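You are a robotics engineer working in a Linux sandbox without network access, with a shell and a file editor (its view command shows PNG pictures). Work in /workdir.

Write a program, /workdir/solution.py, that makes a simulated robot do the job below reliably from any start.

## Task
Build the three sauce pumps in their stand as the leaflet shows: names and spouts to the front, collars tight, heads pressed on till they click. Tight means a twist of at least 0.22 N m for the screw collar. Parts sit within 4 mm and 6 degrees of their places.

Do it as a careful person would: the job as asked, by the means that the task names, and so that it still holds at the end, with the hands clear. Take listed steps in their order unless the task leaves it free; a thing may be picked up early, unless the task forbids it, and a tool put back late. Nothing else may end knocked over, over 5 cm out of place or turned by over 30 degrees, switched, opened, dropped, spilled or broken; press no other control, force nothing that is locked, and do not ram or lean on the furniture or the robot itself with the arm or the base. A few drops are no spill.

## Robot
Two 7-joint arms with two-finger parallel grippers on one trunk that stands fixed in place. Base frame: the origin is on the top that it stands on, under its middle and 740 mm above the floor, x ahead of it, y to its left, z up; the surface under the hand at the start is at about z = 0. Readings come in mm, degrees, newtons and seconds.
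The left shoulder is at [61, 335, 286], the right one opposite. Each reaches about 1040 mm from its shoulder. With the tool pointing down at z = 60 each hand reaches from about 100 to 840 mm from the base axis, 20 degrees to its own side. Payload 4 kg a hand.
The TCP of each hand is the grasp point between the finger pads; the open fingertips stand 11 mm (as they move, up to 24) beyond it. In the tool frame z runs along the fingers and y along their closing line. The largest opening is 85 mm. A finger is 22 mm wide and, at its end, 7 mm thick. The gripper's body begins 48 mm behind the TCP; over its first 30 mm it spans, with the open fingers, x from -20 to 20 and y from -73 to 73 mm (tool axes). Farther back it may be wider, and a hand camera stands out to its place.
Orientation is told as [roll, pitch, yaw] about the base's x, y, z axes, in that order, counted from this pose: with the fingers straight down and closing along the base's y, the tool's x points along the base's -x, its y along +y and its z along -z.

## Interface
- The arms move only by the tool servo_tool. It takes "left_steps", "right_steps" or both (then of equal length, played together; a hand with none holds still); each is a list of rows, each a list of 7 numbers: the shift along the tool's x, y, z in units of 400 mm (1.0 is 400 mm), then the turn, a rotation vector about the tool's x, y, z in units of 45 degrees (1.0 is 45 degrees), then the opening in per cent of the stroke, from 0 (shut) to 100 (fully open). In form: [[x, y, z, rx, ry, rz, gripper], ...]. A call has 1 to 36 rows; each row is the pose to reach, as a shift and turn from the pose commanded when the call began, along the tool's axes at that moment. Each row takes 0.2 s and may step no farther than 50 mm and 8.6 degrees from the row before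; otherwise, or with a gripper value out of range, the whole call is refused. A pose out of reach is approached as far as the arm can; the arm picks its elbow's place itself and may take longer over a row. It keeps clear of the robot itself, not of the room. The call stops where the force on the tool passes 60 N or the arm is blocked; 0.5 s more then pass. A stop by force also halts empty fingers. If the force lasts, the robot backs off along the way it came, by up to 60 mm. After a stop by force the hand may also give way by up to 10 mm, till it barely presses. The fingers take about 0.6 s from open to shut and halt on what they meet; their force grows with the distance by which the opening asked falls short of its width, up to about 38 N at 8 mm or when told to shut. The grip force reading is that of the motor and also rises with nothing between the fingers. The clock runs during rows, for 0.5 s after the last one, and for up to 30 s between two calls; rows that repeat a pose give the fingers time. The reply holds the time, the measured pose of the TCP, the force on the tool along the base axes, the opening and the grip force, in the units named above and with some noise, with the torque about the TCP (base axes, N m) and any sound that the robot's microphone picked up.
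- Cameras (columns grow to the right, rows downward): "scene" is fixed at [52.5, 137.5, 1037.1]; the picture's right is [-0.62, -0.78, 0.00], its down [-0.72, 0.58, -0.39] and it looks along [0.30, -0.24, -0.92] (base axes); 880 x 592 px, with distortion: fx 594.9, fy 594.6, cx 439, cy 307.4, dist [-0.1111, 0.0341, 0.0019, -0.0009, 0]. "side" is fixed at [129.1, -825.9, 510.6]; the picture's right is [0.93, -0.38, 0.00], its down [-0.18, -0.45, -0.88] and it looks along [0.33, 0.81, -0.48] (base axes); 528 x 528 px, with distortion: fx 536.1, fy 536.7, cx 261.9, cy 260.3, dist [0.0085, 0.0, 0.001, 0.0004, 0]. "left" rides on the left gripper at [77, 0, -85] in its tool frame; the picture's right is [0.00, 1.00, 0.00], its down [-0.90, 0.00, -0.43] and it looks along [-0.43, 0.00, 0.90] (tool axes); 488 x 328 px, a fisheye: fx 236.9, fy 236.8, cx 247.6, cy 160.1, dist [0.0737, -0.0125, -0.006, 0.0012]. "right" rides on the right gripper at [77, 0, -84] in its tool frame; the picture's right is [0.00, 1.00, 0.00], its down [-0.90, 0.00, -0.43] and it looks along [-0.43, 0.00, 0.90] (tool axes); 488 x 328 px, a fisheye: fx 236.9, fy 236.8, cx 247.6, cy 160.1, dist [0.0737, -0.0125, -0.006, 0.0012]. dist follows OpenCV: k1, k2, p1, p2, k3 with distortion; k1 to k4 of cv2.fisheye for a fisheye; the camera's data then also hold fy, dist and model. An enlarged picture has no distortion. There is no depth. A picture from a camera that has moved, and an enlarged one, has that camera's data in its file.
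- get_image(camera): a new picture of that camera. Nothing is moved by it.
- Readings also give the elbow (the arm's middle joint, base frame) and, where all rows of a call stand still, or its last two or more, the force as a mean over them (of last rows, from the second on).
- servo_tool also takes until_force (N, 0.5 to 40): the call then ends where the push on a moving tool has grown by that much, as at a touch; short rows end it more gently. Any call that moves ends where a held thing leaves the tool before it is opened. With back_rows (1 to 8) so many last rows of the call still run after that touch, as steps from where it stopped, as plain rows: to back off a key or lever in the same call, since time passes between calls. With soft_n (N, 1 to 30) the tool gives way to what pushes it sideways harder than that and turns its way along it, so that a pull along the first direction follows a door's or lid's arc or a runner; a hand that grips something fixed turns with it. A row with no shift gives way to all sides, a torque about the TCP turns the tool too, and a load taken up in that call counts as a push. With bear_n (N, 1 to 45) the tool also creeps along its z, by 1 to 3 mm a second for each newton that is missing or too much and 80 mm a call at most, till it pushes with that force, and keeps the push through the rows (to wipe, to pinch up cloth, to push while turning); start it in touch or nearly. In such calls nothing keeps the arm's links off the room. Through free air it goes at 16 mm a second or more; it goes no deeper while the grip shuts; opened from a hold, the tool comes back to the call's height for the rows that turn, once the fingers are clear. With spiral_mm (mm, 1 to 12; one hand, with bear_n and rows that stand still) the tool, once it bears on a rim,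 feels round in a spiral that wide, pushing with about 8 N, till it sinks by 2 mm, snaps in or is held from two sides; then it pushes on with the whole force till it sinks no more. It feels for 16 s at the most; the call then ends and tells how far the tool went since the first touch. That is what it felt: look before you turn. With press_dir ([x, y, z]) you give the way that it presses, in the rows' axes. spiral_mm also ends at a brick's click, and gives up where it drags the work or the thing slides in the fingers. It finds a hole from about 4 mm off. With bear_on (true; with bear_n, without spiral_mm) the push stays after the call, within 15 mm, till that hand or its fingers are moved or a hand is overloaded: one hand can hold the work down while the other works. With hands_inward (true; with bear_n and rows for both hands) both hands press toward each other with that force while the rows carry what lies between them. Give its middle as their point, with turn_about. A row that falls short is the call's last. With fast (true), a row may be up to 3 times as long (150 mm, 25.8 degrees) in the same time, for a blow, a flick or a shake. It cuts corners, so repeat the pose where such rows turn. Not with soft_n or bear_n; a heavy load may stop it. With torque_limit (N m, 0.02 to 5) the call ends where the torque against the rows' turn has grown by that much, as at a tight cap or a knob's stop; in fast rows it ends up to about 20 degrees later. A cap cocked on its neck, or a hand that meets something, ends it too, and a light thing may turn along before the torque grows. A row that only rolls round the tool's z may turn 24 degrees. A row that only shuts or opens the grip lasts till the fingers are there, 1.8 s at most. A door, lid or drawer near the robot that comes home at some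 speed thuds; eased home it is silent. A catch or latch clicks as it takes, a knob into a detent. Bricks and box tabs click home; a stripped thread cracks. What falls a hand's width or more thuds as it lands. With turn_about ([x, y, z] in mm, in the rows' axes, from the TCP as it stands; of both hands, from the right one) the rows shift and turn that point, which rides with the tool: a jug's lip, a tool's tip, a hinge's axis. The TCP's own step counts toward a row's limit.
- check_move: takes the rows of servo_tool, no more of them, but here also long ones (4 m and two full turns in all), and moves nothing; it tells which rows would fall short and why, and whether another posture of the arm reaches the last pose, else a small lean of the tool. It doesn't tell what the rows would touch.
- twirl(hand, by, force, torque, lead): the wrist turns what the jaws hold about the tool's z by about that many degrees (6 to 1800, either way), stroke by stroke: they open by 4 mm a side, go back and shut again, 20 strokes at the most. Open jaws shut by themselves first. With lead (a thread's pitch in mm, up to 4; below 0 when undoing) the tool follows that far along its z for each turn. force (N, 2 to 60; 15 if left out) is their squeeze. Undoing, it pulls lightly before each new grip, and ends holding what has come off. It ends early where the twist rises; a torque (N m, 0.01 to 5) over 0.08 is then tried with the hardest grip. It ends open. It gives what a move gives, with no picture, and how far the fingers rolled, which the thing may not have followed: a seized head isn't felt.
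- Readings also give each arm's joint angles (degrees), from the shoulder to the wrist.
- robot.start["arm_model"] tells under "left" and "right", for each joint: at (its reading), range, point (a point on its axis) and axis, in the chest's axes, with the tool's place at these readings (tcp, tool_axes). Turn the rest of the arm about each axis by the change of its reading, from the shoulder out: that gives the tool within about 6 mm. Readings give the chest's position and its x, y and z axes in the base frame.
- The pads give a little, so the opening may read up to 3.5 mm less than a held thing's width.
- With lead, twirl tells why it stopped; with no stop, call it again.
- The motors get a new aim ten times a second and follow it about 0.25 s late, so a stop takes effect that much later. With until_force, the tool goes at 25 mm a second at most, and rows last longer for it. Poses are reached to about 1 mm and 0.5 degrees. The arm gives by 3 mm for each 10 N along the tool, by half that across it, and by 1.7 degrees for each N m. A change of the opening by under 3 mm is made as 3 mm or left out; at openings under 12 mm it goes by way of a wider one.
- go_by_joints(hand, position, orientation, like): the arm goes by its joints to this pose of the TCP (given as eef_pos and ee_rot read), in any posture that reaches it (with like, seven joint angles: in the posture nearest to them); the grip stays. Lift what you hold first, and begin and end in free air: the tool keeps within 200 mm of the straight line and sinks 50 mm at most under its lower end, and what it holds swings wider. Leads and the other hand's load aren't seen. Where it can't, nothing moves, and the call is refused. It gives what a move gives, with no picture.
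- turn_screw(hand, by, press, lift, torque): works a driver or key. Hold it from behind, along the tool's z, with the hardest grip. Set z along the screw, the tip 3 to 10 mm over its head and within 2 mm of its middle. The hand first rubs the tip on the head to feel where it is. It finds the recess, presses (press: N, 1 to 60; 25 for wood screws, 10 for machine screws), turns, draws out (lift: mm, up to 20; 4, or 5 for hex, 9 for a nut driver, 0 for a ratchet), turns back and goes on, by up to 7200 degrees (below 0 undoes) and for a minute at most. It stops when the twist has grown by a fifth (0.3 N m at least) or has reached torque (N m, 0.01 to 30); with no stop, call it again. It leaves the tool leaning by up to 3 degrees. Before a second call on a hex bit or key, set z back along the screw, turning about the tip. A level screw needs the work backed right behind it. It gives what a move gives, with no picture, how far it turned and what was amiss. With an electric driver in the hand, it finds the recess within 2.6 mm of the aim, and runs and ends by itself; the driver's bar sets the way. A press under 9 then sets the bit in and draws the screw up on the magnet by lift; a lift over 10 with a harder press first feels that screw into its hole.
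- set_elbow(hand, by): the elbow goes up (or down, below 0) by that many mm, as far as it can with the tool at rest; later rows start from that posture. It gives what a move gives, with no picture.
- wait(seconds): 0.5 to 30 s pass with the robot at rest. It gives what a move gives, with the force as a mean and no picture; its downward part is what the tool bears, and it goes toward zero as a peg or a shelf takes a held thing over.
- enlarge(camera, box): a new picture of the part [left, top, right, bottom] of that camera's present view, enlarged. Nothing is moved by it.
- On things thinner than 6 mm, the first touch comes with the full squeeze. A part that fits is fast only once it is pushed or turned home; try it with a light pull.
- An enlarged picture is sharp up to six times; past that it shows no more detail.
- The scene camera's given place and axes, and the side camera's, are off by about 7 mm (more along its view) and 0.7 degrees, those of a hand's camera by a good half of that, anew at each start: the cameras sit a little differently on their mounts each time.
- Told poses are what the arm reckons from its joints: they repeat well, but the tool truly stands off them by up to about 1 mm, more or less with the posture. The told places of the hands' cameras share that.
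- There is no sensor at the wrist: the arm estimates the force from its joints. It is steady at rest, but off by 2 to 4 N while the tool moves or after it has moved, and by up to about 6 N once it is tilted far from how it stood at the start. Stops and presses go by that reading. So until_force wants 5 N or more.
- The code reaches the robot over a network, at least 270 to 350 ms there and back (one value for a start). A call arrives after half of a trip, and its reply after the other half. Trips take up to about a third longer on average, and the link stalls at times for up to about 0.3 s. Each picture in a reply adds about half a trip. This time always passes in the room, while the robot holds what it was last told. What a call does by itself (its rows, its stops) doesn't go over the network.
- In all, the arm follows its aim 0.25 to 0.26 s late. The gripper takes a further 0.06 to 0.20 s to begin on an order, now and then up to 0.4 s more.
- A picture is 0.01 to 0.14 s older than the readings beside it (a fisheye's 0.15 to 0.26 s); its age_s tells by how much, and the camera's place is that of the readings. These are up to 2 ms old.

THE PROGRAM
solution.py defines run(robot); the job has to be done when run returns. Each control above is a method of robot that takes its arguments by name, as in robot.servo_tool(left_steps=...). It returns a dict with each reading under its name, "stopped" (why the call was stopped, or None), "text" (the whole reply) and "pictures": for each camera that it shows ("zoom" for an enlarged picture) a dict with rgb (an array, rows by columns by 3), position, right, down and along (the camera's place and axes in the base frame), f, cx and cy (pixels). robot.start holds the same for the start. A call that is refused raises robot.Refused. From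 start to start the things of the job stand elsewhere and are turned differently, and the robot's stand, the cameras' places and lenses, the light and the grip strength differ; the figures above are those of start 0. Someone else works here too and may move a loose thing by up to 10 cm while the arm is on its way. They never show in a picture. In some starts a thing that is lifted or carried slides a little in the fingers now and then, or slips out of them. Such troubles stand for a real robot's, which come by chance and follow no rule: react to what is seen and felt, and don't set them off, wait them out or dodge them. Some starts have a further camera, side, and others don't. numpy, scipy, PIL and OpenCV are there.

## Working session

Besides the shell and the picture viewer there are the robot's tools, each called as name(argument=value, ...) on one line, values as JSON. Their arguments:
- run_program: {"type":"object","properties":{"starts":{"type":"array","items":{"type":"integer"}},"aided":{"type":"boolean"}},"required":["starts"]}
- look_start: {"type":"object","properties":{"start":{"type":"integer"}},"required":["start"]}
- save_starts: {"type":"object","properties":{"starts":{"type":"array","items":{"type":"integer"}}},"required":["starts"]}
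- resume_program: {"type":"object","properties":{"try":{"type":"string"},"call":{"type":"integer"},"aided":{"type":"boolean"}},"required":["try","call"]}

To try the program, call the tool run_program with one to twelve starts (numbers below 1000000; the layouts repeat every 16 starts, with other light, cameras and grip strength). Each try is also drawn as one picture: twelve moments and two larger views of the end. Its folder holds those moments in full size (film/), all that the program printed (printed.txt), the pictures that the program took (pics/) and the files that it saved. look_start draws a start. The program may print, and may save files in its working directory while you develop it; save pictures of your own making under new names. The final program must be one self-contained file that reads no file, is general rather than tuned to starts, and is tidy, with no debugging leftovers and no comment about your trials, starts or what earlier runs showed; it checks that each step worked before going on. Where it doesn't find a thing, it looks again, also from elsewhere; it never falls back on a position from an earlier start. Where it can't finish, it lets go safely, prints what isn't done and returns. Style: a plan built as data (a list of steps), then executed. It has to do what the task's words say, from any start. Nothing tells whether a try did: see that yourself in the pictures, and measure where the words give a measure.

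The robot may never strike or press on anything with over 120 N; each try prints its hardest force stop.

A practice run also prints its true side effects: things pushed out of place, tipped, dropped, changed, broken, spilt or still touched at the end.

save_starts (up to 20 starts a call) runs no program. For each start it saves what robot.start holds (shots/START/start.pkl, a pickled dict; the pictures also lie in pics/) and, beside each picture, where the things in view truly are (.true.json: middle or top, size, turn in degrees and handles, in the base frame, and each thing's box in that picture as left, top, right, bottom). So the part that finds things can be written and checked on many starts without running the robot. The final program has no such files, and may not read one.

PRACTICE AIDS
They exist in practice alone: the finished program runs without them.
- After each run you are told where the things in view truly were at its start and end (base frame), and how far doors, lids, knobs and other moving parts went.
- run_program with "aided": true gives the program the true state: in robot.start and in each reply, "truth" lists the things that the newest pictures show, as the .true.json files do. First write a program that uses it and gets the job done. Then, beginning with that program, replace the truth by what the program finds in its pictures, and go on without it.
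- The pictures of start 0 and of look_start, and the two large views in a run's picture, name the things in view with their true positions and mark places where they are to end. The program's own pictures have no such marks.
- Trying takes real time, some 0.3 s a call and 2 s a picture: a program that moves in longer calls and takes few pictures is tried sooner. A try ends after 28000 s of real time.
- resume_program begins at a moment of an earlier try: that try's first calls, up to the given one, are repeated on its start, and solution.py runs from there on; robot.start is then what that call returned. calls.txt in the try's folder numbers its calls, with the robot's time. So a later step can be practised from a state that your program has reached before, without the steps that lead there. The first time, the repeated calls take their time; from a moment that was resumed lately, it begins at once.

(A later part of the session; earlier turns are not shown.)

View /workdir/runs/021_start91/film.png

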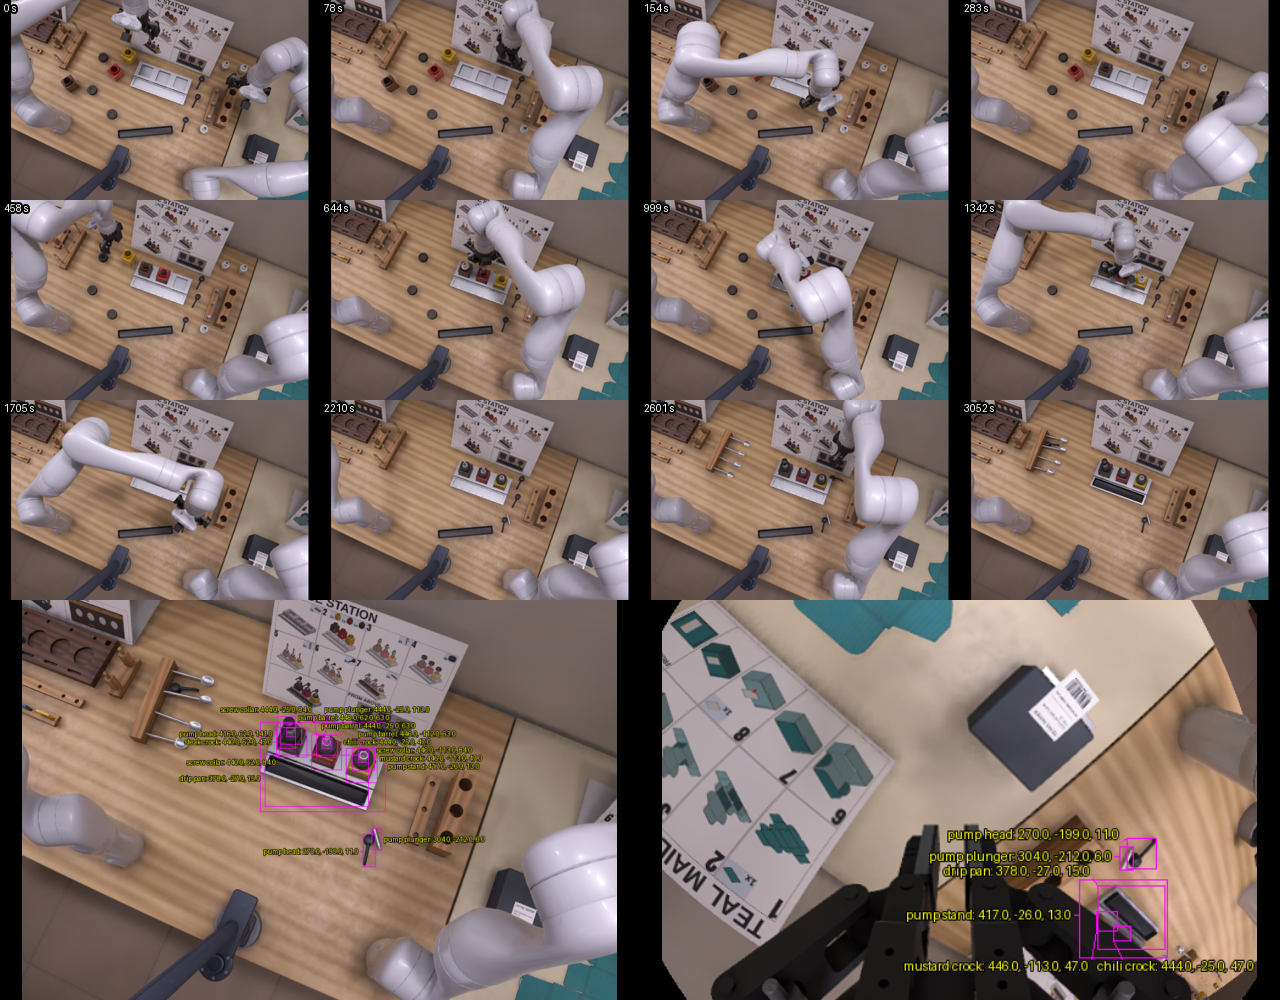

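```bash
cd /workdir; sed -n 975,1135p runs/021_start91/log.txt | grep -v picture | cut -c1-230
```

```text
   #740 r seek/scan servo 7  t 2049 [385.   -4.6 320.7] [  0.1   0.1 135. ] F [ 0.3 -0.2 -0.6] w 85.3 q [ 34  22 -17  78   6  82 -96] 
   #743 r seek/scan servo 7  t 2054 [180.5 115.  320.2] [ -0.1   0.  164.8] F [-1.9 -0.9 -0.7] w 85.3 q [ 57  23 -27  77  11  82 -99] 
  seek plunger [486.6 436.6   6. ] yaw -0.0 lean 90.0 sc 0.40 | true-est [ -71.6 -374.3  108. ] dyaw 137 tilt 0 z [88.0, 139.0]
   #746 r peek/park servo 23  t 2090 [ 358.4 -626.9  318.5] [ 0.1 -0.2 45.1] F [-1.  -0.3 -0.6] w 85.3 q [-30  16  20  86  -6  79 -84] 
   #747 l pick/peek servo 9  t 2094 [507.6 437.4 219.1] [  0.1  -0.2 179.3] F [-1.1  0.1 -1. ] w 30.4 q [ 11  28  37  92 -18  67  31] 
   #748 l pick/peek set_e  {'by': 300} t 2096 [507.5 437.3 219.2] [  0.1  -0.2 179.3] F [-1.4  0.8  0.1] w 30.4 q [  6  26  29  92 -14  66  27] 
  refit pick 1 False plunger [486.6 436.6   6. ] yaw -0.0 lean 90.0 sc 0.40 | true-est [ -71.6 -374.3  108. ] dyaw 137 tilt 0 z [88.0, 139.0]
  setback it is not where it was
!! mustard plunger: it is not where it was
   #750 l seek/overview servo 16  t 2102 [486.2 437.  229.7] [-0.1 -0.1 64.1] F [-0.5 -0.8 -0.5] w 85.3 q [-10  22   7  94  -3  64 133] 
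   #753 l seek/overview servo 12  t 2106 [486.9 436.2 319.9] [ -0.1   0.1 144.2] F [-0.5 -1.1 -0.2] w 85.3 q [ 3 18 25 83 -8 80 58] 
   #756 l seek/overview servo 18  t 2112 [486.7 436.6 320.2] [ -0.1   0.1 -76.1] F [-1.   0.6 -0.5] w 85.3 q [ 23  24  56  84 -19  83 -71] 
   #757 l seek/overview set_e  {'by': 300} t 2114 [486.7 436.6 320. ] [ -0.1   0.1 -76.3] F [-0.6  1.2 -0.3] w 85.3 q [  2  18  23  83  -7  80 -83] 
  seek plunger [497.8 594.9   6. ] yaw -0.0 lean 90.0 sc 0.36 | true-est [ -82.8 -532.4  108. ] dyaw 137 tilt 0 z [88.0, 139.0]
   #760 l pick/peek servo 17  t 2150 [459.4 595.5 205.4] [ -0.2   0.  178.9] F [-1.2  0.9 -0.3] w 30.0 q [-35  28  -2  89   1  63  34] 
  refit pick 1 True plunger [498.6 600.8   6. ] yaw 0.0 lean 90.0 sc 0.49 | true-est [ -83.6 -538.8  108. ] dyaw 137 tilt 0 z [88.0, 139.0]
   #762 l handy_way/pick servo 7  t 2154 [520.5 600.5  71.8] [   0.3    0.2 -179.9] F [-1.3  1.1 -0.5] w 30.0 q [-32  45  -2  86   1  49  30] 
  refit pick 2 False plunger [498.6 600.8   6. ] yaw 0.0 lean 90.0 sc 0.49 | true-est [ -83.6 -538.8  108. ] dyaw 137 tilt 0 z [88.0, 139.0]
  setback it is not where it was
!! mustard plunger: it is not where it was
   #764 l seek/overview servo 21  t 2163 [486.9 592.3 229.5] [ 0.3  0.2 81.9] F [-0.2  0.  -1.8] w 85.3 q [-43  31 -19  80  10  70 121] 
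   #767 l seek/overview servo 10  t 2167 [498.  600.6 229.9] [ -0.1  -0.2 161.7] F [-1.6  1.  -0.8] w 85.3 q [-32  31   0  78   0  70  50] 
   #770 l seek/overview servo 20  t 2174 [497.9 600.7 320. ] [  0.4   0.2 -58.5] F [0.2 0.8 0. ] w 85.3 q [-13  30  34  68 -16  87 -77] 
  seek plunger [599.7 733.6   6. ] yaw 90.0 lean 90.0 sc 0.41 | true-est [-159.7 -696.6  108. ] dyaw 47 tilt 0 z [88.0, 139.0]
   #773 l pick/peek servo 22  t 2210 [573.5 720.8 260.6] [ -7.4  -4.7 145.2] F [-1.2  1.  -1.3] w 30.4 q [-34  46   0  46   7  83  69] 
   #774 l pick/peek servo 7  t 2212 [599.9 763.4 260.6] [ -0.1 -11.9  89.9] F [ 0.  -0.2  0.4] w 30.4 q [-36  54  -7  30  16  89 123] 
  refit pick 1 False plunger [599.7 733.6   6. ] yaw 90.0 lean 90.0 sc 0.41 | true-est [-159.7 -696.6  108. ] dyaw 47 tilt 0 z [88.0, 139.0]
  setback it is not where it was
!! mustard plunger: it is not where it was
   #776 l seek/overview servo 7  t 2217 [459.9 628.8 231.3] [-0.3 -0.3 86.8] F [-0.2  1.7  0.5] w 85.3 q [-46  30 -14  82   8  69 124] 
   #779 l seek/overview servo 11  t 2221 [460.4 629.6 229.3] [  0.6  -0.1 167. ] F [-1.1  1.   0.4] w 85.3 q [-34  30   4  81  -3  70  52] 
   #782 l seek/overview servo 19  t 2227 [461.1 629.6 230.2] [  0.    0.2 -53.4] F [-0.9  0.4 -0.8] w 85.3 q [-14  32  38  82 -20  72 -73] 
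   #783 l seek/overview set_e  {'by': 300} t 2229 [461.1 629.7 230.5] [  0.    0.2 -53.4] F [-2.5  0.5  0.2] w 85.3 q [-18  31  32  82 -17  71 -76] 
  seek plunger [676.4 574.9   6. ] yaw 2.9 lean 90.0 sc 0.48 | true-est [-261.4 -513.9  108. ] dyaw 134 tilt 0 z [88.0, 139.0]
  setback no hand can take it as it lies
!! mustard plunger: no hand can take it as it lies
!! FAILED mustard plunger
==== STEP steak head real 4340
  way left cost 20 lean 0 turn -15
   #786 l pick/peek servo 29  t 2267 [ 366.  -192.1   86.8] [ -0.1  -0.2 158.9] F [ 0.1  1.5 -1. ] w 44.4 q [ 54  52 -12  67  11  62 -45] 
  refit pick 1 True head [ 423.4 -213.7    0. ] yaw 173.9 lean 0.0 sc 0.77 | true-est [-0.5  0.2  0.5] dyaw 0 tilt 0 z [0.0, 21.0]
   #788 l pick servo 3  t 2269 [ 424.5 -213.9   72.9] [  0.3   0.1 158.9] F [-1.   1.6 -0.4] w 44.4 q [ 52  60 -12  52  11  68 -40] 
  refit pick 2 True head [ 423.2 -213.8    0. ] yaw 173.9 lean 0.0 sc 0.72 | true-est [-0.3  0.2  0.5] dyaw 0 tilt 0 z [0.0, 21.0]
   #790 l pick/align servo 5 {'until_force': 8} t 2273 [ 422.2 -213.8   51. ] [ -0.1  -0.2 158.9] F [-0.2  0.5  0. ] w 44.4 q [ 52  62 -11  53  11  66 -40] 
   #791 l pick/align servo 1 {'until_force': 8} t 2274 [ 423.4 -214.2   49.6] [ -0.1   0.5 158.9] F [-0.7  0.8  1.4] w 44.4 q [ 52  62 -11  54  11  65 -41] 
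   #792 l pick/align servo 1 {'until_force': 8} t 2275 [ 423.1 -213.6   46.8] [ -0.1  -0.2 158.9] F [-1.3  0.2 -0.2] w 44.4 q [ 52  62 -11  53  11  66 -40] 
   #793 l pick/lower servo 7 {'until_force': 7} t 2278 [ 423.  -213.6   26.6] [ -0.1  -0.3 158.9] F [-0.7  1.1  0.6] w 44.4 q [ 52  64 -11  54  11  64 -41] 
  -> -0.40877125495689626
   #794 l pick servo 1  t 2279 [ 423.3 -213.6   27.1] [ -0.1  -0.2 158.9] F [-1.8  1.5  0.6] w 25.6 q [ 52  64 -11  54  11  64 -41] 
   #795 l set_in/peek servo 10  t 2282 [ 350.8 -104.4   86.8] [  0.2  -0.1 154.8] F [-0.7 -0.2  0.6] w 25.6 q [ 47  43 -14  88  12  51 -41] 
   #796 l set_in/peek servo 3  t 2284 [349.2 -51.1  91.4] [ -0.1   0.2 156.8] F [0.2 0.1 0.2] w 29.3 q [ 44  38 -14  97  12  46 -40] 
  setback TEST DROP from [349.3 -51.1  64.3]
!! steak head: TEST DROP from [349.3 -51.1  64.3]
   #797 l overview/park servo 24  t 2290 [371.  611.  320.9] [ -0.1  -0.1 132.5] F [-2.4 -0.4 -1.4] w 29.3 q [-52  16 -14  86   4  79  86] 
   #798 r seek/overview servo 18  t 2295 [348.4 -50.4 229.5] [ 0.   0.1 94. ] F [-1.3 -1.8 -1.2] w 85.3 q [  38   18   -8  101    3   62 -133] 
   #801 r seek/overview servo 10  t 2299 [349.6 -51.8 228.9] [  0.2  -0.1 173.8] F [-0.5  0.   0.6] w 85.3 q [ 24  20 -26 100  10  63 -60] 
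   #804 r seek/overview servo 19  t 2305 [349.5 -50.6 230.4] [  0.1   0.3 -45.8] F [-0.7 -1.3  0.3] w 85.3 q [  3  29 -60  99  27  67  64] 
   #805 r seek/overview set_e  {'by': 300} t 2307 [349.6 -50.9 230.2] [  0.1   0.2 -45.9] F [-1.3 -1.4  0.3] w 85.3 q [ 20  20 -32 100  12  63  78] 
  seek head [ 344.4 -103.3   21. ] yaw -173.6 lean 176.5 sc 0.43 | true-est [-1.2 -0.1  5.9] dyaw 1 tilt 15 z [-5.0, 35.0]
   #808 r peek/park servo 20  t 2344 [ 467.8 -390.2  230.5] [ -0.2   0.2 155.8] F [-1.4 -0.2 -0.3] w 85.3 q [ -1  18  10 100  -4  62 -12] 
   #809 r peek/park servo 16  t 2348 [ 356.9 -627.5  320.6] [ 0.   0.  44.8] F [-0.2 -1.1 -1.3] w 85.3 q [-15  17  41  87 -12  80 -78] 
   #810 r peek/park set_e  {'by': 300} t 2350 [ 357.  -627.1  320.8] [ 0.  0. 45.] F [-0.8 -1.4 -1. ] w 85.3 q [-30  16  21  86  -6  79 -84] 
   #811 l pick/peek servo 27  t 2357 [ 359.8 -101.1   92.2] [ 0.  -3.5  6.3] F [0.  0.7 0.7] w 25.2 q [ 34  48 -40  88  39  57  87] 
   #812 l pick/peek servo 1  t 2359 [ 363.2 -102.3   90.5] [ 0.1 -3.5  6.2] F [-0.9  0.8  0.2] w 25.2 q [ 34  48 -40  88  39  57  87] 
   #813 l pick/peek set_e  {'by': 300} t 2361 [ 363.  -101.9   91. ] [ 0.  -3.5  6.2] F [-0.6  1.1 -0.5] w 25.2 q [ 56  41   0  89   4  49 114] 
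  refit pick 1 True head [ 345.9 -103.2   21. ] yaw -172.7 lean 176.5 sc 0.65 | true-est [-2.8  0.2  5.9] dyaw -0 tilt 15 z [-5.0, 35.0]
   #815 l handy_way/pick servo 3  t 2363 [ 305.6 -107.9   72.7] [-0.3 -3.5  7.2] F [ 0.2  0.8 -0.2] w 25.2 q [ 63  40   1  95   4  43 108] 
  refit pick 2 True head [ 346. -103.   21.] yaw -172.8 lean 176.5 sc 0.55 | true-est [-2.9 -0.   5.9] dyaw -0 tilt 15 z [-5.0, 35.0]
   #817 l pick/align servo 5 {'until_force': 8} t 2367 [ 305.8 -108.4   51.4] [ 0.4 -3.2  7.1] F [-1.   0.6  0. ] w 25.2 q [ 63  43   1  95   4  42 108] 
   #818 l pick/align servo 1 {'until_force': 8} t 2368 [ 306.1 -108.4   50.1] [-0.2 -3.3  7.1] F [-1.9  1.1  0.4] w 25.2 q [ 63  43   1  96   4  40 108] 
   #819 l pick/lower servo 8 {'until_force': 7} t 2370 [ 305.4 -107.6   26.6] [-0.1 -3.7  7.5] F [-1.7  1.1 -1.1] w 25.2 q [ 63  45   1  96   4  37 106] 
  -> -0.6992495744323328
   #820 l handy_way/pick servo 1  t 2372 [ 305.5 -107.8   27. ] [-0.1 -3.7  7.5] F [-1.7  1.2 -1. ] w 7.1 q [ 63  45   1  96   4  37 106] 
   #821 l handy_way/put_down servo 27  t 2378 [431.7 323.6  63.3] [-50.4  -7.1 168.3] F [ 0.   1.  -1.8] w 7.1 q [ 74  70  65 112 -16  44   4] 
   #822 l handy_way/put_down servo 4  t 2380 [491.4 364.9  63.7] [-54.9   0.1 180. ] F [ 0.9  0.8 -1.8] w 7.1 q [ 64  78  69 100 -19  52  -3] 
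   #823 l handy_way/put_down set_e  {'by': 300} t 2384 [491.1 364.5  63.9] [-55.3  -0.1 179.9] F [ 1.   2.3 -1.5] w 7.1 q [ 32  56   8  99  47  65 -62] 
  inhand True head [451.1 372.   55.8] yaw 2.1 lean 124.7 sc 0.55 | true-est [ 2.3 -6.5  6.2] dyaw -3 tilt 57 z [36.0, 77.0]
   #825 l put_down/align servo 3 {'until_force': 8} t 2387 [489.6 361.9  50.8] [-54.9   0.1 178.1] F [-0.2  0.2 -0.2] w 7.1 q [ 33  57   8 100  48  63 -63] 
   #826 l put_down/align servo 1 {'until_force': 8} t 2388 [490.1 363.2  47.9] [-54.9   0.1 177.6] F [-0.2 -0.1 -1.7] w 7.1 q [ 33  57   8 101  49  62 -64] 
   #827 l put_down/align servo 1 {'until_force': 8} t 2389 [490.7 361.9  45.2] [-54.9   0.1 178.1] F [ 0.8  0.7 -0.2] w 7.1 q [ 33  57   8 100  48  62 -64] 
   #828 l put_down/align servo 1 {'until_force': 8} t 2390 [489.8 363.1  44.1] [-54.9   0.  177.6] F [ 0.8  2.  -0.2] w 7.1 q [ 33  57   8 101  49  62 -64] 
   #829 l put_down/align servo 1 {'until_force': 8} t 2391 [489.9 362.8  40.6] [-55.3  -0.1 178. ] F [ 0.2  3.  -2.4] w 7.1 q [ 33  58   8 100  48  62 -64] 
   #830 l put_down/lower servo 3 {'until_force': 7} t 2393 [489.9 362.4  38.1] [-55.2  -0.1 178. ] F [0.4 1.4 0.7] w 7.1 q [ 33  58   8 100  48  62 -64] stopped in row 3 (left hand): the force on the tool changed by as much as was
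  -> 2.4668159673895005
   #831 l handy_way/put_down servo 1  t 2394 [489.8 362.4  38. ] [-55.2  -0.2 178. ] F [-0.2  0.9 -0.4] w 16.0 q [ 33  58   8 100  48  62 -64] 
   #832 l handy_way/put_down servo 1  t 2395 [489.2 342.2  52.8] [-55.1  -0.1 177.9] F [ 0.8 -0.1 -1.3] w 16.0 q [ 34  57   7  98  46  65 -63] 
   #833 l handy_way/put_down servo 2  t 2396 [489.3 341.8  97.7] [-54.9   0.  177.8] F [ 1.   2.  -1.6] w 16.0 q [ 34  51   7  99  46  68 -59] 
   #834 l seek/overview servo 20  t 2402 [450.3 372.1 229.8] [-0.2 -0.2 56.1] F [-1.5 -1.1 -0.9] w 85.3 q [-46  26 -56 102  24  65 106] 
   #835 l seek/overview set_e  {'by': 300} t 2404 [450.3 372.  229.5] [-0.1 -0.2 56.2] F [-0.1  0.9 -1.4] w 85.3 q [-33  20 -36 102  13  62 117] 
   #838 l seek/overview servo 10  t 2408 [450.3 371.8 229.8] [  0.2  -0.1 136. ] F [-0.6 -0.2  0.5] w 85.3 q [-20  17 -18 102   6  62  44] 
   #841 l seek/overview servo 18  t 2414 [450.4 370.8 229.9] [  0.2   0.  -83.9] F [-0.6  0.8 -0.1] w 85.3 q [  1  16   9 103  -3  61 -87] 
  seek head [472.3 368.    0. ] yaw -6.9 lean 0.0 sc 0.52 | true-est [-0.2 -0.2  6.5] dyaw -3 tilt 11 z [0.0, 35.0]
  way left cost 21 lean 0 turn -30
   #844 l pick/peek servo 9  t 2448 [519.5 331.8  87.1] [  0.2   0.2 -36.8] F [-0.4  1.1  0.9] w 44.8 q [  13   37   20  102  -17   44 -128] 
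  refit pick 1 True head [471.8 368.4   0. ] yaw -9.9 lean 0.0 sc 0.68 | true-est [0.5 0.7 6.5] dyaw -0 tilt 11 z [0.0, 35.0]
   #846 l pick servo 3  t 2450 [471.9 369.3  71.7] [ -0.1  -0.1 -40.3] F [-2.1 -0.1 -1.7] w 44.8 q [   7   34   18  112  -17   37 -118] 
  refit pick 2 True head [474.7 368.    2.7] yaw -9.6 lean 10.9 sc 0.72 | true-est [ 0.   0.6 -0.6] dyaw -0 tilt 11 z [0.0, 35.0]
  setback it lies otherwise than it seemed
!! steak head: it lies otherwise than it seemed
  way left cost 32 lean 12 turn -150
   #848 l pick/peek servo 16  t 2457 [416.5 349.4  94. ] [   5.6   -2.7 -160.1] F [-0.7 -0.3 -1.1] w 44.8 q [-25  29 -22 119   8  36 -21] 
  refit pick 1 True head [475.  367.7   2.7] yaw -9.4 lean 10.9 sc 0.71 | true-est [-0.3  0.8 -0.6] dyaw -1 tilt 11 z [0.0, 35.0]
   #850 l pick servo 3  t 2459 [473.5 370.4  76.7] [   5.6   -3.  -160. ] F [-1.4  0.4 -0.7] w 44.8 q [-25  36 -21 108  10  39 -20] 
  refit pick 2 True head [475.1 367.8   2.7] yaw -9.4 lean 10.9 sc 0.66 | true-est [-0.4  0.7 -0.6] dyaw -1 tilt 11 z [0.0, 35.0]
   #852 l pick/align servo 5 {'until_force': 8} t 2463 [473.6 370.7  64.6] [   5.5   -2.3 -160. ] F [-1.9  0.9  0.6] w 44.8 q [-24  37 -20 110  10  37 -21] stopped in row 5 (left hand): the force on the tool changed by as much as 
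   #853 l pick/lower servo 11 {'until_force': 7} t 2464 [473.8 370.7  64.5] [   5.5   -2.3 -160. ] F [-2.5  0.1  1. ] w 44.8 q [-24  37 -20 110  10  37 -21] stopped in row 3 (left hand): the force on the tool changed by as much as
  -> 32.86023903423885
   #854 l pick servo 2  t 2466 [473.8 370.  114.8] [   5.6   -2.3 -160. ] F [-2.5 -0.4 -0.9] w 44.8 q [-26  32 -22 107   8  44 -19] 
  setback the fingers did not close on it
!! steak head: the fingers did not close on it
  way left cost 41 lean 12 turn -30
   #855 l pick/peek servo 17  t 2471 [519.6 329.1  88.3] [  5.6   2.7 -38.6] F [-0.6 -0.3 -0.6] w 44.8 q [  20   36   23  103  -11   42 -134] 
  refit pick 1 True head [475.9 366.5   2.7] yaw -11.2 lean 10.9 sc 0.73 | true-est [-0.1  0.7 -0.6] dyaw 0 tilt 11 z [-1.0, 35.0]
```

```bash
cd /workdir; for s in 85 95 64; do echo == $s; grep -n -E "!!|  seek|  way " runs/021_start$s/log.txt | grep -v "#" | awk '/TEST|!!|seek/ || p{print} {p=/seek|!!/}' | cut -c1-170 | head -70; done
```

```text
== 85
222:!! mustard crock: the left arm finds no clear way
228:  way left cost 52 lean 24 turn 90
256:!! mustard crock: its name can't be made out where it stood
278:  way left cost 19 lean 12 turn 90
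392:!! mustard barrel: TEST DROP from [ 405.7 -216.4   48.2]
403:  seek barrel [ 375.  -245.     3.9] yaw -16.7 lean 78.2 sc 0.49 | true-est [-0.2  0.4 -0.1] dyaw -126 tilt 78 z [-16.0, 42.0]
405:!! mustard barrel: no hand can take it as it lies
416:  seek barrel [ 375.2 -244.8    3.9] yaw -16.7 lean 78.2 sc 0.45 | true-est [-0.5  0.3 -0.1] dyaw -126 tilt 78 z [-16.0, 42.0]
418:!! mustard barrel: no hand can take it as it lies
429:  seek barrel [ 375.5 -245.     3.9] yaw -16.7 lean 78.2 sc 0.44 | true-est [-0.7  0.4 -0.1] dyaw -126 tilt 78 z [-16.0, 42.0]
431:!! mustard barrel: no hand can take it as it lies
442:  seek barrel [ 374.9 -244.6    3.9] yaw -16.7 lean 78.2 sc 0.46 | true-est [-0.1  0.1 -0.1] dyaw -126 tilt 78 z [-16.0, 42.0]
444:!! mustard barrel: no hand can take it as it lies
455:  seek barrel [ 375.1 -245.     3.9] yaw -16.7 lean 78.2 sc 0.45 | true-est [-0.4  0.5 -0.1] dyaw -126 tilt 78 z [-16.0, 42.0]
457:!! mustard barrel: no hand can take it as it lies
468:  seek barrel [ 375.2 -244.7    3.9] yaw -16.7 lean 78.2 sc 0.45 | true-est [-0.5  0.2 -0.1] dyaw -126 tilt 78 z [-16.0, 42.0]
470:!! mustard barrel: no hand can take it as it lies
481:  seek barrel [ 375.5 -245.     3.9] yaw -16.7 lean 78.2 sc 0.43 | true-est [-0.8  0.4 -0.1] dyaw -126 tilt 78 z [-16.0, 42.0]
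483:!! mustard barrel: no hand can take it as it lies
484:!! FAILED mustard barrel
486:  way right cost 29 lean 0 turn 0
545:!! chili collar: TEST DROP from [293.8 145.3  30.4]
555:  seek collar [260.2 173.8   0.6] yaw 75.9 lean 1.2 sc 0.77 | true-est [-0.1  0.1 -0.1] dyaw 130 tilt 0 z [0.0, 17.0]
556:  way right cost 20 lean 0 turn 75
729:!! steak head: TEST DROP from [374.6   9.   56.4]
743:  seek head [295.9  18.4  13. ] yaw -122.0 lean 90.0 sc 0.48 | true-est [-0.3  0.3 -0.2] dyaw 91 tilt 90 z [-9.0, 28.0]
780:  seek head [310.7  57.6   0. ] yaw 148.8 lean 0.0 sc 0.66 | true-est [-0.2 -0.   0.5] dyaw 0 tilt 0 z [0.0, 21.0]
781:  way right cost 19 lean 0 turn 30
841:!! chili head: no hand can take it as it lies
852:  seek head [ 438.6 -231.1    0. ] yaw 179.7 lean 0.0 sc 0.61 | true-est [-195.6    2.     0.5] dyaw 43 tilt 0 z [0.0, 21.0]
854:!! chili head: no hand can take it as it lies
865:  seek head [ 438.4 -231.2   -0. ] yaw 179.7 lean 0.0 sc 0.61 | true-est [-195.4    2.1    0.5] dyaw 43 tilt 0 z [0.0, 21.0]
867:!! chili head: no hand can take it as it lies
878:  seek head [ 438.6 -231.3    0.1] yaw 179.6 lean 0.0 sc 0.62 | true-est [-195.6    2.1    0.4] dyaw 43 tilt 0 z [0.0, 21.0]
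880:!! chili head: no hand can take it as it lies
891:  seek head [ 438.6 -231.1    0.4] yaw 179.6 lean 0.0 sc 0.62 | true-est [-195.6    1.9    0.1] dyaw 43 tilt 0 z [0.0, 21.0]
893:!! chili head: no hand can take it as it lies
904:  seek head [ 438.7 -231.1    0.1] yaw 179.7 lean 0.0 sc 0.61 | true-est [-195.7    2.     0.4] dyaw 43 tilt 0 z [0.0, 21.0]
906:!! chili head: no hand can take it as it lies
917:  seek head [ 438.6 -231.1    0.1] yaw 179.6 lean 0.0 sc 0.61 | true-est [-195.6    2.     0.4] dyaw 43 tilt 0 z [0.0, 21.0]
919:!! chili head: no hand can take it as it lies
930:  seek head [ 438.5 -231.1    0. ] yaw 179.7 lean 0.0 sc 0.62 | true-est [-195.5    1.9    0.5] dyaw 43 tilt 0 z [0.0, 21.0]
932:!! chili head: no hand can take it as it lies
933:!! FAILED chili head
935:  way right cost 42 lean 0 turn 90
973:!! All three pumps are built.
== 95
139:!! steak crock: it slipped from the fingers
149:  seek steak [516.5 300.6   0. ] yaw 49.5 lean 0.0 sc 0.64 | true-est [-0.5 -0.6  0. ] dyaw -91 tilt 0 z [0.0, 78.0]
169:  way left cost 30 lean 0 turn -90
183:!! steak crock: it slipped from the fingers
195:  seek steak [557.2 318.9  28. ] yaw 26.5 lean 90.0 sc 0.62 | true-est [-0.1 -0.3 -0. ] dyaw 90 tilt 90 z [0.0, 56.0]
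221:  way right cost 34 lean 57 turn 0
486:!! mustard barrel: TEST DROP from [ 421.2 -248.1  104.1]
497:  seek barrel [ 418.3 -281.5   23.1] yaw 1.0 lean 94.4 sc 0.45 | true-est [-0.4 -0.6  0.3] dyaw 59 tilt 95 z [-9.0, 50.0]
499:!! mustard barrel: no hand can take it as it lies
510:  seek barrel [ 418.1 -281.5   22.9] yaw 159.3 lean 94.2 sc 0.45 | true-est [-0.3 -0.5  0.4] dyaw -99 tilt 95 z [-9.0, 50.0]
512:!! mustard barrel: no hand can take it as it lies
523:  seek barrel [ 418.3 -281.6   23. ] yaw 134.6 lean 94.1 sc 0.45 | true-est [-0.5 -0.4  0.3] dyaw -75 tilt 95 z [-9.0, 50.0]
525:!! mustard barrel: no hand can take it as it lies
536:  seek barrel [ 418.2 -281.6   22.7] yaw 159.3 lean 94.1 sc 0.45 | true-est [-0.4 -0.5  0.5] dyaw -99 tilt 95 z [-9.0, 50.0]
538:!! mustard barrel: no hand can take it as it lies
549:  seek barrel [ 418.2 -281.7   22.9] yaw 135.0 lean 94.0 sc 0.46 | true-est [-0.4 -0.3  0.3] dyaw -75 tilt 95 z [-9.0, 50.0]
551:!! mustard barrel: no hand can take it as it lies
562:  seek barrel [ 418.4 -281.4   22.2] yaw 157.9 lean 93.6 sc 0.46 | true-est [-0.6 -0.6  0.6] dyaw -98 tilt 95 z [-9.0, 50.0]
564:!! mustard barrel: no hand can take it as it lies
575:  seek barrel [ 418.2 -281.7   22.9] yaw 158.0 lean 93.8 sc 0.45 | true-est [-0.4 -0.3  0.1] dyaw -98 tilt 95 z [-9.0, 50.0]
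577:!! mustard barrel: no hand can take it as it lies
578:!! FAILED mustard barrel
580:  way right cost 29 lean 0 turn 120
632:!! chili collar: TEST DROP from [302.8 127.5  29.5]
644:  seek collar [278.5 162.2   0.7] yaw 8.1 lean 1.4 sc 0.72 | true-est [ 0.7 -0.3 -0.2] dyaw 159 tilt 0 z [0.0, 17.0]
645:  way right cost 29 lean 0 turn 150
803:!! steak head: it is not where it was
814:  seek head [ 404.2 -192.8    0. ] yaw 178.8 lean 0.0 sc 0.62 | true-est [-0.2 -0.7  0.5] dyaw 0 tilt 0 z [0.0, 21.0]
815:  way left cost 21 lean 0 turn -15
836:!! steak head: TEST DROP from [326.8  87.9  44.9]
847:  seek head [260.8   3.9  19.1] yaw 101.5 lean 177.6 sc 0.64 | true-est [ 0.7 -0.8  1.6] dyaw -179 tilt 180 z [0.0, 21.0]
884:  seek head [247.6 136.4  14.5] yaw -172.0 lean 91.7 sc 0.52 | true-est [ 0.3 -0.5 -1.2] dyaw -91 tilt 90 z [-9.0, 28.0]
924:  seek head [247.3  83.6  -0. ] yaw -149.6 lean 0.4 sc 0.65 | true-est [ 0.4 -0.5  0.4] dyaw 1 tilt 0 z [0.0, 21.0]
925:  way right cost 20 lean 0 turn 30
986:!! chili head: TEST DROP from [451.1 -75.9 116.4]
997:  seek head [ 477.8 -199.6   21. ] yaw 145.6 lean 176.5 sc 0.57 | true-est [-230.6   29.4    1.9] dyaw 37 tilt 0 z [0.0, 21.0]
999:!! chili head: no hand can take it as it lies
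1010:  seek head [ 477.7 -199.2   21. ] yaw 145.4 lean 176.5 sc 0.64 | true-est [-230.5   29.     1.9] dyaw 38 tilt 0 z [0.0, 21.0]
1012:!! chili head: no hand can take it as it lies
1023:  seek head [ 477.8 -199.2   21.8] yaw 145.3 lean 176.5 sc 0.63 | true-est [-230.7   29.     1.1] dyaw 38 tilt 0 z [0.0, 21.0]
1025:!! chili head: no hand can take it as it lies
1036:  seek head [ 477.7 -199.4   21. ] yaw 145.3 lean 176.5 sc 0.64 | true-est [-230.6   29.1    1.9] dyaw 38 tilt 0 z [0.0, 21.0]
1038:!! chili head: no hand can take it as it lies
1049:  seek head [ 477.7 -199.2   21.2] yaw 145.3 lean 176.5 sc 0.64 | true-est [-230.6   28.9    1.7] dyaw 38 tilt 0 z [0.0, 21.0]
1051:!! chili head: no hand can take it as it lies
1062:  seek head [ 477.9 -199.1   21.3] yaw 145.3 lean 176.5 sc 0.64 | true-est [-230.7   28.9    1.7] dyaw 38 tilt 0 z [0.0, 21.0]
1064:!! chili head: no hand can take it as it lies
1075:  seek head [ 477.8 -199.1   21. ] yaw 145.2 lean 176.5 sc 0.64 | true-est [-230.6   28.9    1.9] dyaw 38 tilt 0 z [0.0, 21.0]
1077:!! chili head: no hand can take it as it lies
1078:!! FAILED chili head
1080:  way left cost 32 lean 0 turn 90
1117:!! All three pumps are built.
== 64
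349:!! mustard barrel: TEST DROP from [ 265.8 -322.2   37.9]
362:  seek barrel [ 223.7 -397.6    3.1] yaw -35.1 lean 78.8 sc 0.52 | true-est [ 1.4 -1.3  1.1] dyaw -82 tilt 78 z [-16.0, 42.0]
363:  way left cost 59 lean 57 turn -75
456:!! chili collar: TEST DROP from [342.7  75.7  43.3]
470:  seek collar [312.3 109.6   1.1] yaw 41.0 lean 0.2 sc 0.78 | true-est [-0.3  0.4 -0.6] dyaw -172 tilt 0 z [0.0, 17.0]
471:  way right cost 24 lean 0 turn -45
689:!! mustard plunger: TEST DROP from [ 295.4 -221.5   48.3]
701:  seek plunger [134.6 -68.6   6. ] yaw 58.1 lean 90.0 sc 0.53 | true-est [ 121.2 -199.7   37. ] dyaw 109 tilt 0 z [18.0, 68.0]
703:!! mustard plunger: no hand can take it as it lies
710:  seek plunger [161.5 -36.   59.1] yaw 64.2 lean 163.8 sc 0.37 | true-est [ 108.6 -217.8    7.9] dyaw 103 tilt 0 z [18.0, 68.0]
712:!! mustard plunger: no hand can take it as it lies
720:  seek plunger [ 329.6 -139.1    6. ] yaw -177.1 lean 90.0 sc 0.38 | true-est [ -35.6 -106.    37. ] dyaw -16 tilt 0 z [18.0, 68.0]
721:  way left cost 68 lean 57 turn 0
726:!! mustard plunger: it is not where it was
737:  seek plunger [166.  -20.1   6. ] yaw 58.1 lean 90.0 sc 0.52 | true-est [  90.8 -248.7   37. ] dyaw 109 tilt 0 z [18.0, 68.0]
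739:!! mustard plunger: no hand can take it as it lies
749:  seek plunger [ 329.6 -139.3    6. ] yaw -177.1 lean 90.0 sc 0.39 | true-est [ -35.7 -105.7   37. ] dyaw -16 tilt 0 z [18.0, 68.0]
750:  way left cost 68 lean 57 turn 0
755:!! mustard plunger: it is not where it was
766:  seek plunger [166. -20.   6.] yaw 58.1 lean 90.0 sc 0.51 | true-est [  90.8 -248.8   37. ] dyaw 109 tilt 0 z [18.0, 68.0]
768:!! mustard plunger: no hand can take it as it lies
778:  seek plunger [ 329.4 -139.3    6. ] yaw -177.1 lean 90.0 sc 0.39 | true-est [ -35.5 -105.9   37. ] dyaw -16 tilt 0 z [18.0, 68.0]
779:  way left cost 68 lean 57 turn 0
784:!! mustard plunger: it is not where it was
785:!! FAILED mustard plunger
787:  way left cost 21 lean 0 turn 0
805:!! steak head: TEST DROP from [371.6 -71.1  69.5]
818:  seek head [341.4 -97.3   0. ] yaw -158.5 lean 0.0 sc 0.63 | true-est [1.  0.1 0.5] dyaw -1 tilt 0 z [0.0, 21.0]
819:  way right cost 23 lean 0 turn 30
890:!! chili head: TEST DROP from [391.9 -66.1  57.8]
901:  seek head [ 359.3 -114.3    0. ] yaw -159.7 lean 0.0 sc 0.67 | true-est [ 1.2 -0.4  0.5] dyaw -0 tilt 0 z [0.0, 21.0]
902:  way left cost 25 lean 0 turn -30
999:!! All three pumps are built.
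```

```bash
cd /workdir; cat dev/src/c_seek.py dev/src/c_sfind.py
```

```text
class Sweep:
    """Edge directions in level planes over a square of the table, merged from several views."""

    def __init__(self, views, centre, half, cell):
        self.views, self.cell, self.planes = views, cell, {}
        self.corner, self.size = np.asarray(centre[:2]) - half, cv2.getOptimalDFTSize(int(2 * half / cell))

    def plane(self, z):
        """The spectrum of the edge directions at one height, as complex numbers of double angle."""
        if z not in self.planes:
            total, weights = np.zeros((self.size,) * 2, np.complex64), np.zeros((self.size,) * 2, np.float32)
            grid = np.array([[self.cell, 0, self.corner[0]], [0, self.cell, self.corner[1]], [0, 0, z], [0, 0, 1]])
            for view in self.views:
                warp = np.c_[np.diag([view.f, view.f, 0])[:, :2], [*view.centre, 1]] @ inv(view.pose)[:3] @ grid
                level = lambda image, size: cv2.warpPerspective(
                    image, warp, size, flags=cv2.INTER_LINEAR | cv2.WARP_INVERSE_MAP)
                depth = np.float32(warp[2, 2] + warp[2, 0] * np.arange(self.size)
                                   + warp[2, 1] * np.arange(self.size)[:, None])
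                valid = cv2.erode(level(view.clear(), depth.shape), None, iterations=2) * (depth > 40) * (depth < 900)
                x, y, width, height = cv2.boundingRect(valid)
                if min(width, height) < 5:
                    continue
                cut = np.s_[y:y + height, x:x + width]
                pixels = view.f * self.cell / np.maximum(depth[cut], 40)
                blur = float(np.median(pixels)) / 2
                tones = cv2.GaussianBlur(view.packed, (0, 0), blur) if blur > 0.8 else view.packed
                tones = level(tones, (x + width, y + height))[cut] / View.STEPS
                slope = cv2.Sobel(tones, -1, 1, 0, scale=1 / 8) + 1j * cv2.Sobel(tones, -1, 0, 1, scale=1 / 8)
                energy = (np.abs(slope) ** 2).sum(2)
                weight = valid[cut] * np.minimum(pixels, 1.5) ** 2
                total[cut] += weight * (slope ** 2).sum(2) / (
                    (energy + cv2.dilate(energy, None)) / 2 + 9 * view.noise ** 2 * np.minimum(pixels, 2) ** 2)
                weights[cut] += weight
            self.planes[z] = fft.fft2(total / (weights + 0.1))
        return self.planes[z]

    def search(self, kind, rest, count):
        """The likeliest poses of a part that lies as `rest` does, anywhere and at any yaw."""
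        eye, model = moved(inv(rest), np.array([1, 2, 3000.0])), Part(kind, rest)
        found = [solid.edges(eye, self.cell) for solid in model.solids if solid.drawn]
        points, tangents = (np.vstack(column) for column in zip(*found))
        seen = ~np.any([solid.hides(points, eye) for solid in model.solids if not solid.hollow], axis=0)
        points, tangents = moved(rest, points[seen]), tangents[seen] @ rest[:3, :3].T
        spots, lines = points @ [1, 1j, 0] / self.cell, -(tangents @ [1, 1j, 0]) ** 2
        levels = np.rint(points[:, 2] / 3).astype(int) * 3
        period = SYMMETRY[kind] if abs(rest[2, 2]) > 0.99 else 360
        yaws = np.linspace(0, period, int(np.radians(period) * np.abs(spots).max() / 2.5) + 1, endpoint=False)
        best, best_yaw = np.full((self.size,) * 2, -1.0), np.zeros((self.size,) * 2)
        for yaw in yaws:
            turn, spectrum = np.exp(1j * np.radians(yaw)), 0
            for z in np.unique(levels):
                stencil, at = np.zeros((self.size,) * 2, np.complex64), spots[levels == z] * turn
                np.add.at(stencil, tuple(np.rint([at.imag, at.real]).astype(int) % self.size), lines[levels == z] * turn ** 2)
                spectrum = spectrum + self.plane(z) * fft.fft2(stencil).conj()
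            score = fft.ifft2(spectrum).real / len(points)
            best_yaw[score > best], best = yaw, np.maximum(best, score)
        rows, columns = np.nonzero(best == cv2.dilate(best, None, iterations=int(10 / self.cell)))
        order = np.argsort(-best[rows, columns])[:count]
        return [Part(kind, frame(*(self.corner + self.cell * np.array([column, row])), yaw=best_yaw[row, column])
                     @ rest, best[row, column]) for row, column in zip(rows[order], columns[order])]


def tint(part, views, parts=()):
    """A part's median brightness, redness and blueness, less those of the table round it."""
    surface = part.cloud(3 * step_for(part))
    middle = surface.mean(0) * [1, 1, 0]
    spokes = surface * [1, 1, 0] - middle
    ground = middle + spokes + 25 * unit(spokes)
    tints, weights = [], []
    for view in views:
        own, around_it = (points[view.shows(points, {part, *parts})] for points in (surface, ground))
        if min(len(own), len(around_it)) > 5:
            tones = [np.median(view.tones(view.project(points))[:, 0], axis=0)
                     for points in (own, around_it)]
            tints.append(tones[0] - tones[1])
            weights.append(len(own) * view.f / norm(view.pose[:3, 3] - middle))
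    return np.average(tints, axis=0, weights=weights) if tints else np.zeros(3)


@dataclass(frozen=True)
class Stock:
    """How many of a kind the kit has, and what tells one from the things round it."""
    count: int
    cell: float
    score: float
    light: tuple = (-9, 9)


STOCK = {"pan": Stock(1, 3, 0.3, (-9, -0.15)), "crock": Stock(3, 1.5, 0.3), "barrel rack": Stock(1, 3, 0.35),
         "full rack": Stock(1, 3, 0.28), "collar": Stock(3, 1.5, 0.36, (-9, -0.2)),
         "barrel": Stock(3, 1.5, 0.34, (-0.35, 9)), "head": Stock(3, 1.5, 0.34, (-9, -0.2)),
         "plunger": Stock(3, 1.0, 0.34, (-0.35, 9))}
SAUCES = {"steak": (-0.47, 0.1, -0.05), "chili": (-0.4, 0.63, 0.05), "mustard": (-0.15, 0.05, -0.65)}
RACKED, NAME_BAND = 5.0, (28, 54)


def find(kind, sweep, known, rests=(frame(),)):
    """Parts of a kind that a sweep shows and that aren't known yet, the clearest first."""
    stock, found = STOCK[kind], []
    leaflets = [part for part in known if part.kind == "leaflet"]
    candidates = [part for rest in rests for part in sweep.search(kind, rest, stock.count + 5)]
    for part in candidates:
        fit([part], sweep.views, [other for other in known if part.share_in(other) == 0], (4, 2, 2))
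    for part in sorted(candidates, key=lambda part: -part.score):
        part.tone = tint(part, sweep.views, known)
        if is_likely(part, [*known, *found]) and not any(lies_behind(part, leaflet) for leaflet in leaflets):
            part.name = min(SAUCES, key=lambda sauce: norm(part.tone - SAUCES[sauce])) if kind == "crock" else kind
            found.append(part)
    return found


def is_likely(part, known):
    """Whether a fitted part is clear enough, as light as its kind, and in a place of its own."""
    stock = STOCK[part.kind]
    return (part.score > stock.score and stock.light[0] < part.tone[0] < stock.light[1]
            and all(part.share_in(other) + other.share_in(part) < 0.3 for other in known))


def find_at(part, views, known, poses):
    """Copies of a part that the views show at or near some poses."""
    copies = [best_fit(part, views, known, near(pose, 4), freedom=UPRIGHT) for pose in poses]
    return [copy for copy in copies if copy.score > 0.5 and is_likely(replace(copy, tone=tint(copy, views, known)), [])]


def likeness_map(part, views, known, corner, cell):
    """For a block of cells over the table, how well the views agree that a part's tone is there."""
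    votes, counts = np.zeros((2, 91, 91, 30))
    for view, level in itertools.product(views, range(votes.shape[2])):
        spots = corner + cell * np.insert(np.indices(votes.shape[:2]).reshape(2, -1).T, 2, level, axis=1)
        seen = view.shows(spots, known)
        if seen.sum() > 300:
            tones = view.tones(view.project(spots))[:, 0]
            unlike = norm((tones - np.median(tones[seen], axis=0) - part.tone) * [0.6, 1, 1], axis=1)
            votes[..., level] += (seen * np.exp(-(unlike / 0.3) ** 2)).reshape(votes.shape[:2])
            counts[..., level] += seen.reshape(votes.shape[:2])
    return (votes / (counts + 1)) ** 2


def find_fallen(part, views, known, room):
    """Copies of a part that has come to rest anyhow near where it was: found by its tone, then by its edges."""
    cell, corner = 4.0, np.r_[part.pose[:2, 3] - 180, 2]
    likeness = likeness_map(part, views, known, corner, cell)
    blobs = ndimage.gaussian_filter(likeness, 2, mode="constant")
    spots = corner + cell * np.argwhere((blobs == ndimage.maximum_filter(blobs, 9)) & (blobs > 0.01))
    spots = sorted(spots[room.fall(spots[:, None]) < 60],
                   key=lambda spot: -blobs[tuple(np.int32((spot - corner) / cell))])
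    surface, random, found = cloud_of(part.solids, 6), np.random.default_rng(0), []
    for spot in spots[:3]:
        poses = np.tile(np.eye(4), (4000, 1, 1))
        poses[:, :3, :3] = Rotation.random(len(poses), random).as_matrix()
        poses[:, :3, 3] = random.normal(spot, 8, (len(poses), 3)) - poses[:, :3, :3] @ surface.mean(0)
        clouds = np.array([moved(pose, surface) for pose in poses])
        falls = np.outer(room.fall(clouds), [0, 0, 1])
        poses[:, :3, 3] -= falls
        merit = ndimage.map_coordinates(likeness, ((clouds - falls[:, None] - corner) / cell).T, order=1).mean(0)
        found.append(best_fit(part, views, known, poses[np.argsort(-merit)[:40]], freedom=FREE,
                              allowed=lambda copy: abs(room.fall(copy.cloud(3))) < 6, reaches=(9, 7, 5, 4, 3, 2, 1.5)))
    return [copy for copy in found if abs(room.fall(copy.cloud(3))) < 6
            and is_likely(replace(copy, tone=tint(copy, views, known)), known)]


def lies_behind(part, leaflet):
    x, y = (inv(leaflet.pose) @ part.pose)[:2, 3]
    return x < (0 if abs(y) < leaflet.solids[0].half_y else -Room.WALL_DEPTH)


def find_stand(views, centre=(400, -200), half=700):
    """The stand: pale, and bluer than the table all over. Its pockets alone would fit either way round."""
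    stands = [Part("stand", found.pose @ flip, name="stand")
              for found in Sweep(views, centre, half, 4).search("stand", frame(), 4)
              for flip in (frame(), frame(2 * POCKET_X, yaw=180))]
    for stand in stands:
        fit([stand], views, reaches=(8, 5, 3, 2))
    return max(stands, key=lambda stand: stand.score + 0.5 * tint(stand, views)[2])


def find_leaflet(stand, views):
    """The leaflet, which leans back behind the stand. Its panels alone would also fit a column aside."""
    starts = [frame(stand.pose[0, 3] + x, stand.pose[1, 3] + y, yaw=180)
              for x in (80, 105, 130, 155) for y in (-75, -45, -15, 15, 45, 75)]
    leaflet = best_fit(Part("leaflet", None, name="leaflet"), views, [stand], starts, reaches=(20, 12, 7, 4))
    for shifts in ((-COLUMN, 0, COLUMN), (-7, 0, 7)):
        starts = [leaflet.pose @ frame(x, y, yaw=yaw) for x in (-6, 0, 6) for y in shifts for yaw in (-2, 0, 2)]
        leaflet = best_fit(leaflet, views, [stand], starts, reaches=(10, 6, 4, 3, 2))
    return leaflet


def find_kit(stand, views):
    """Everything of the kit that the views show round the stand."""
    kit = [stand, find_leaflet(stand, views)]
    sweeps = {cell: Sweep(views, stand.pose[:2, 3] - [30, 0], 540, cell) for cell in (1.5, 3)}
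    for kind, stock in STOCK.items():
        for part in find(kind, sweeps[stock.cell], kit) if kind != "plunger" else ():
            if sum(other.name == part.name for other in kit) < (1 if kind == "crock" else stock.count):
                kit.append(part)
    for rack in [part for part in kit if part.kind == "full rack"]:
        rack.kind = rack.name = "plunger rack"
        kit += [Part("plunger", rack.pose @ frame(0, y, RACKED), 0.5, "plunger") for y in (-66, 0, 66)]
    return kit


def lettering(face, view, parts):
    """How strongly a crock's face, given as the crock's frame turned to it, shows upright strokes."""
    grid = np.stack(np.meshgrid(28.0, np.arange(-19, 19, 0.4), np.arange(*NAME_BAND, 0.8)), -1)[:, 0]
    points = moved(face, grid)
    if view.shows(points[::4, ::3].reshape(-1, 3), parts).mean() < 0.7:
        return np.nan
    patch = cv2.GaussianBlur(view.tones(view.project(points)), (0, 0), 1.2)
    return float(np.median(np.abs(patch[3:] - patch[:-3]).sum(2).max(1)))
```

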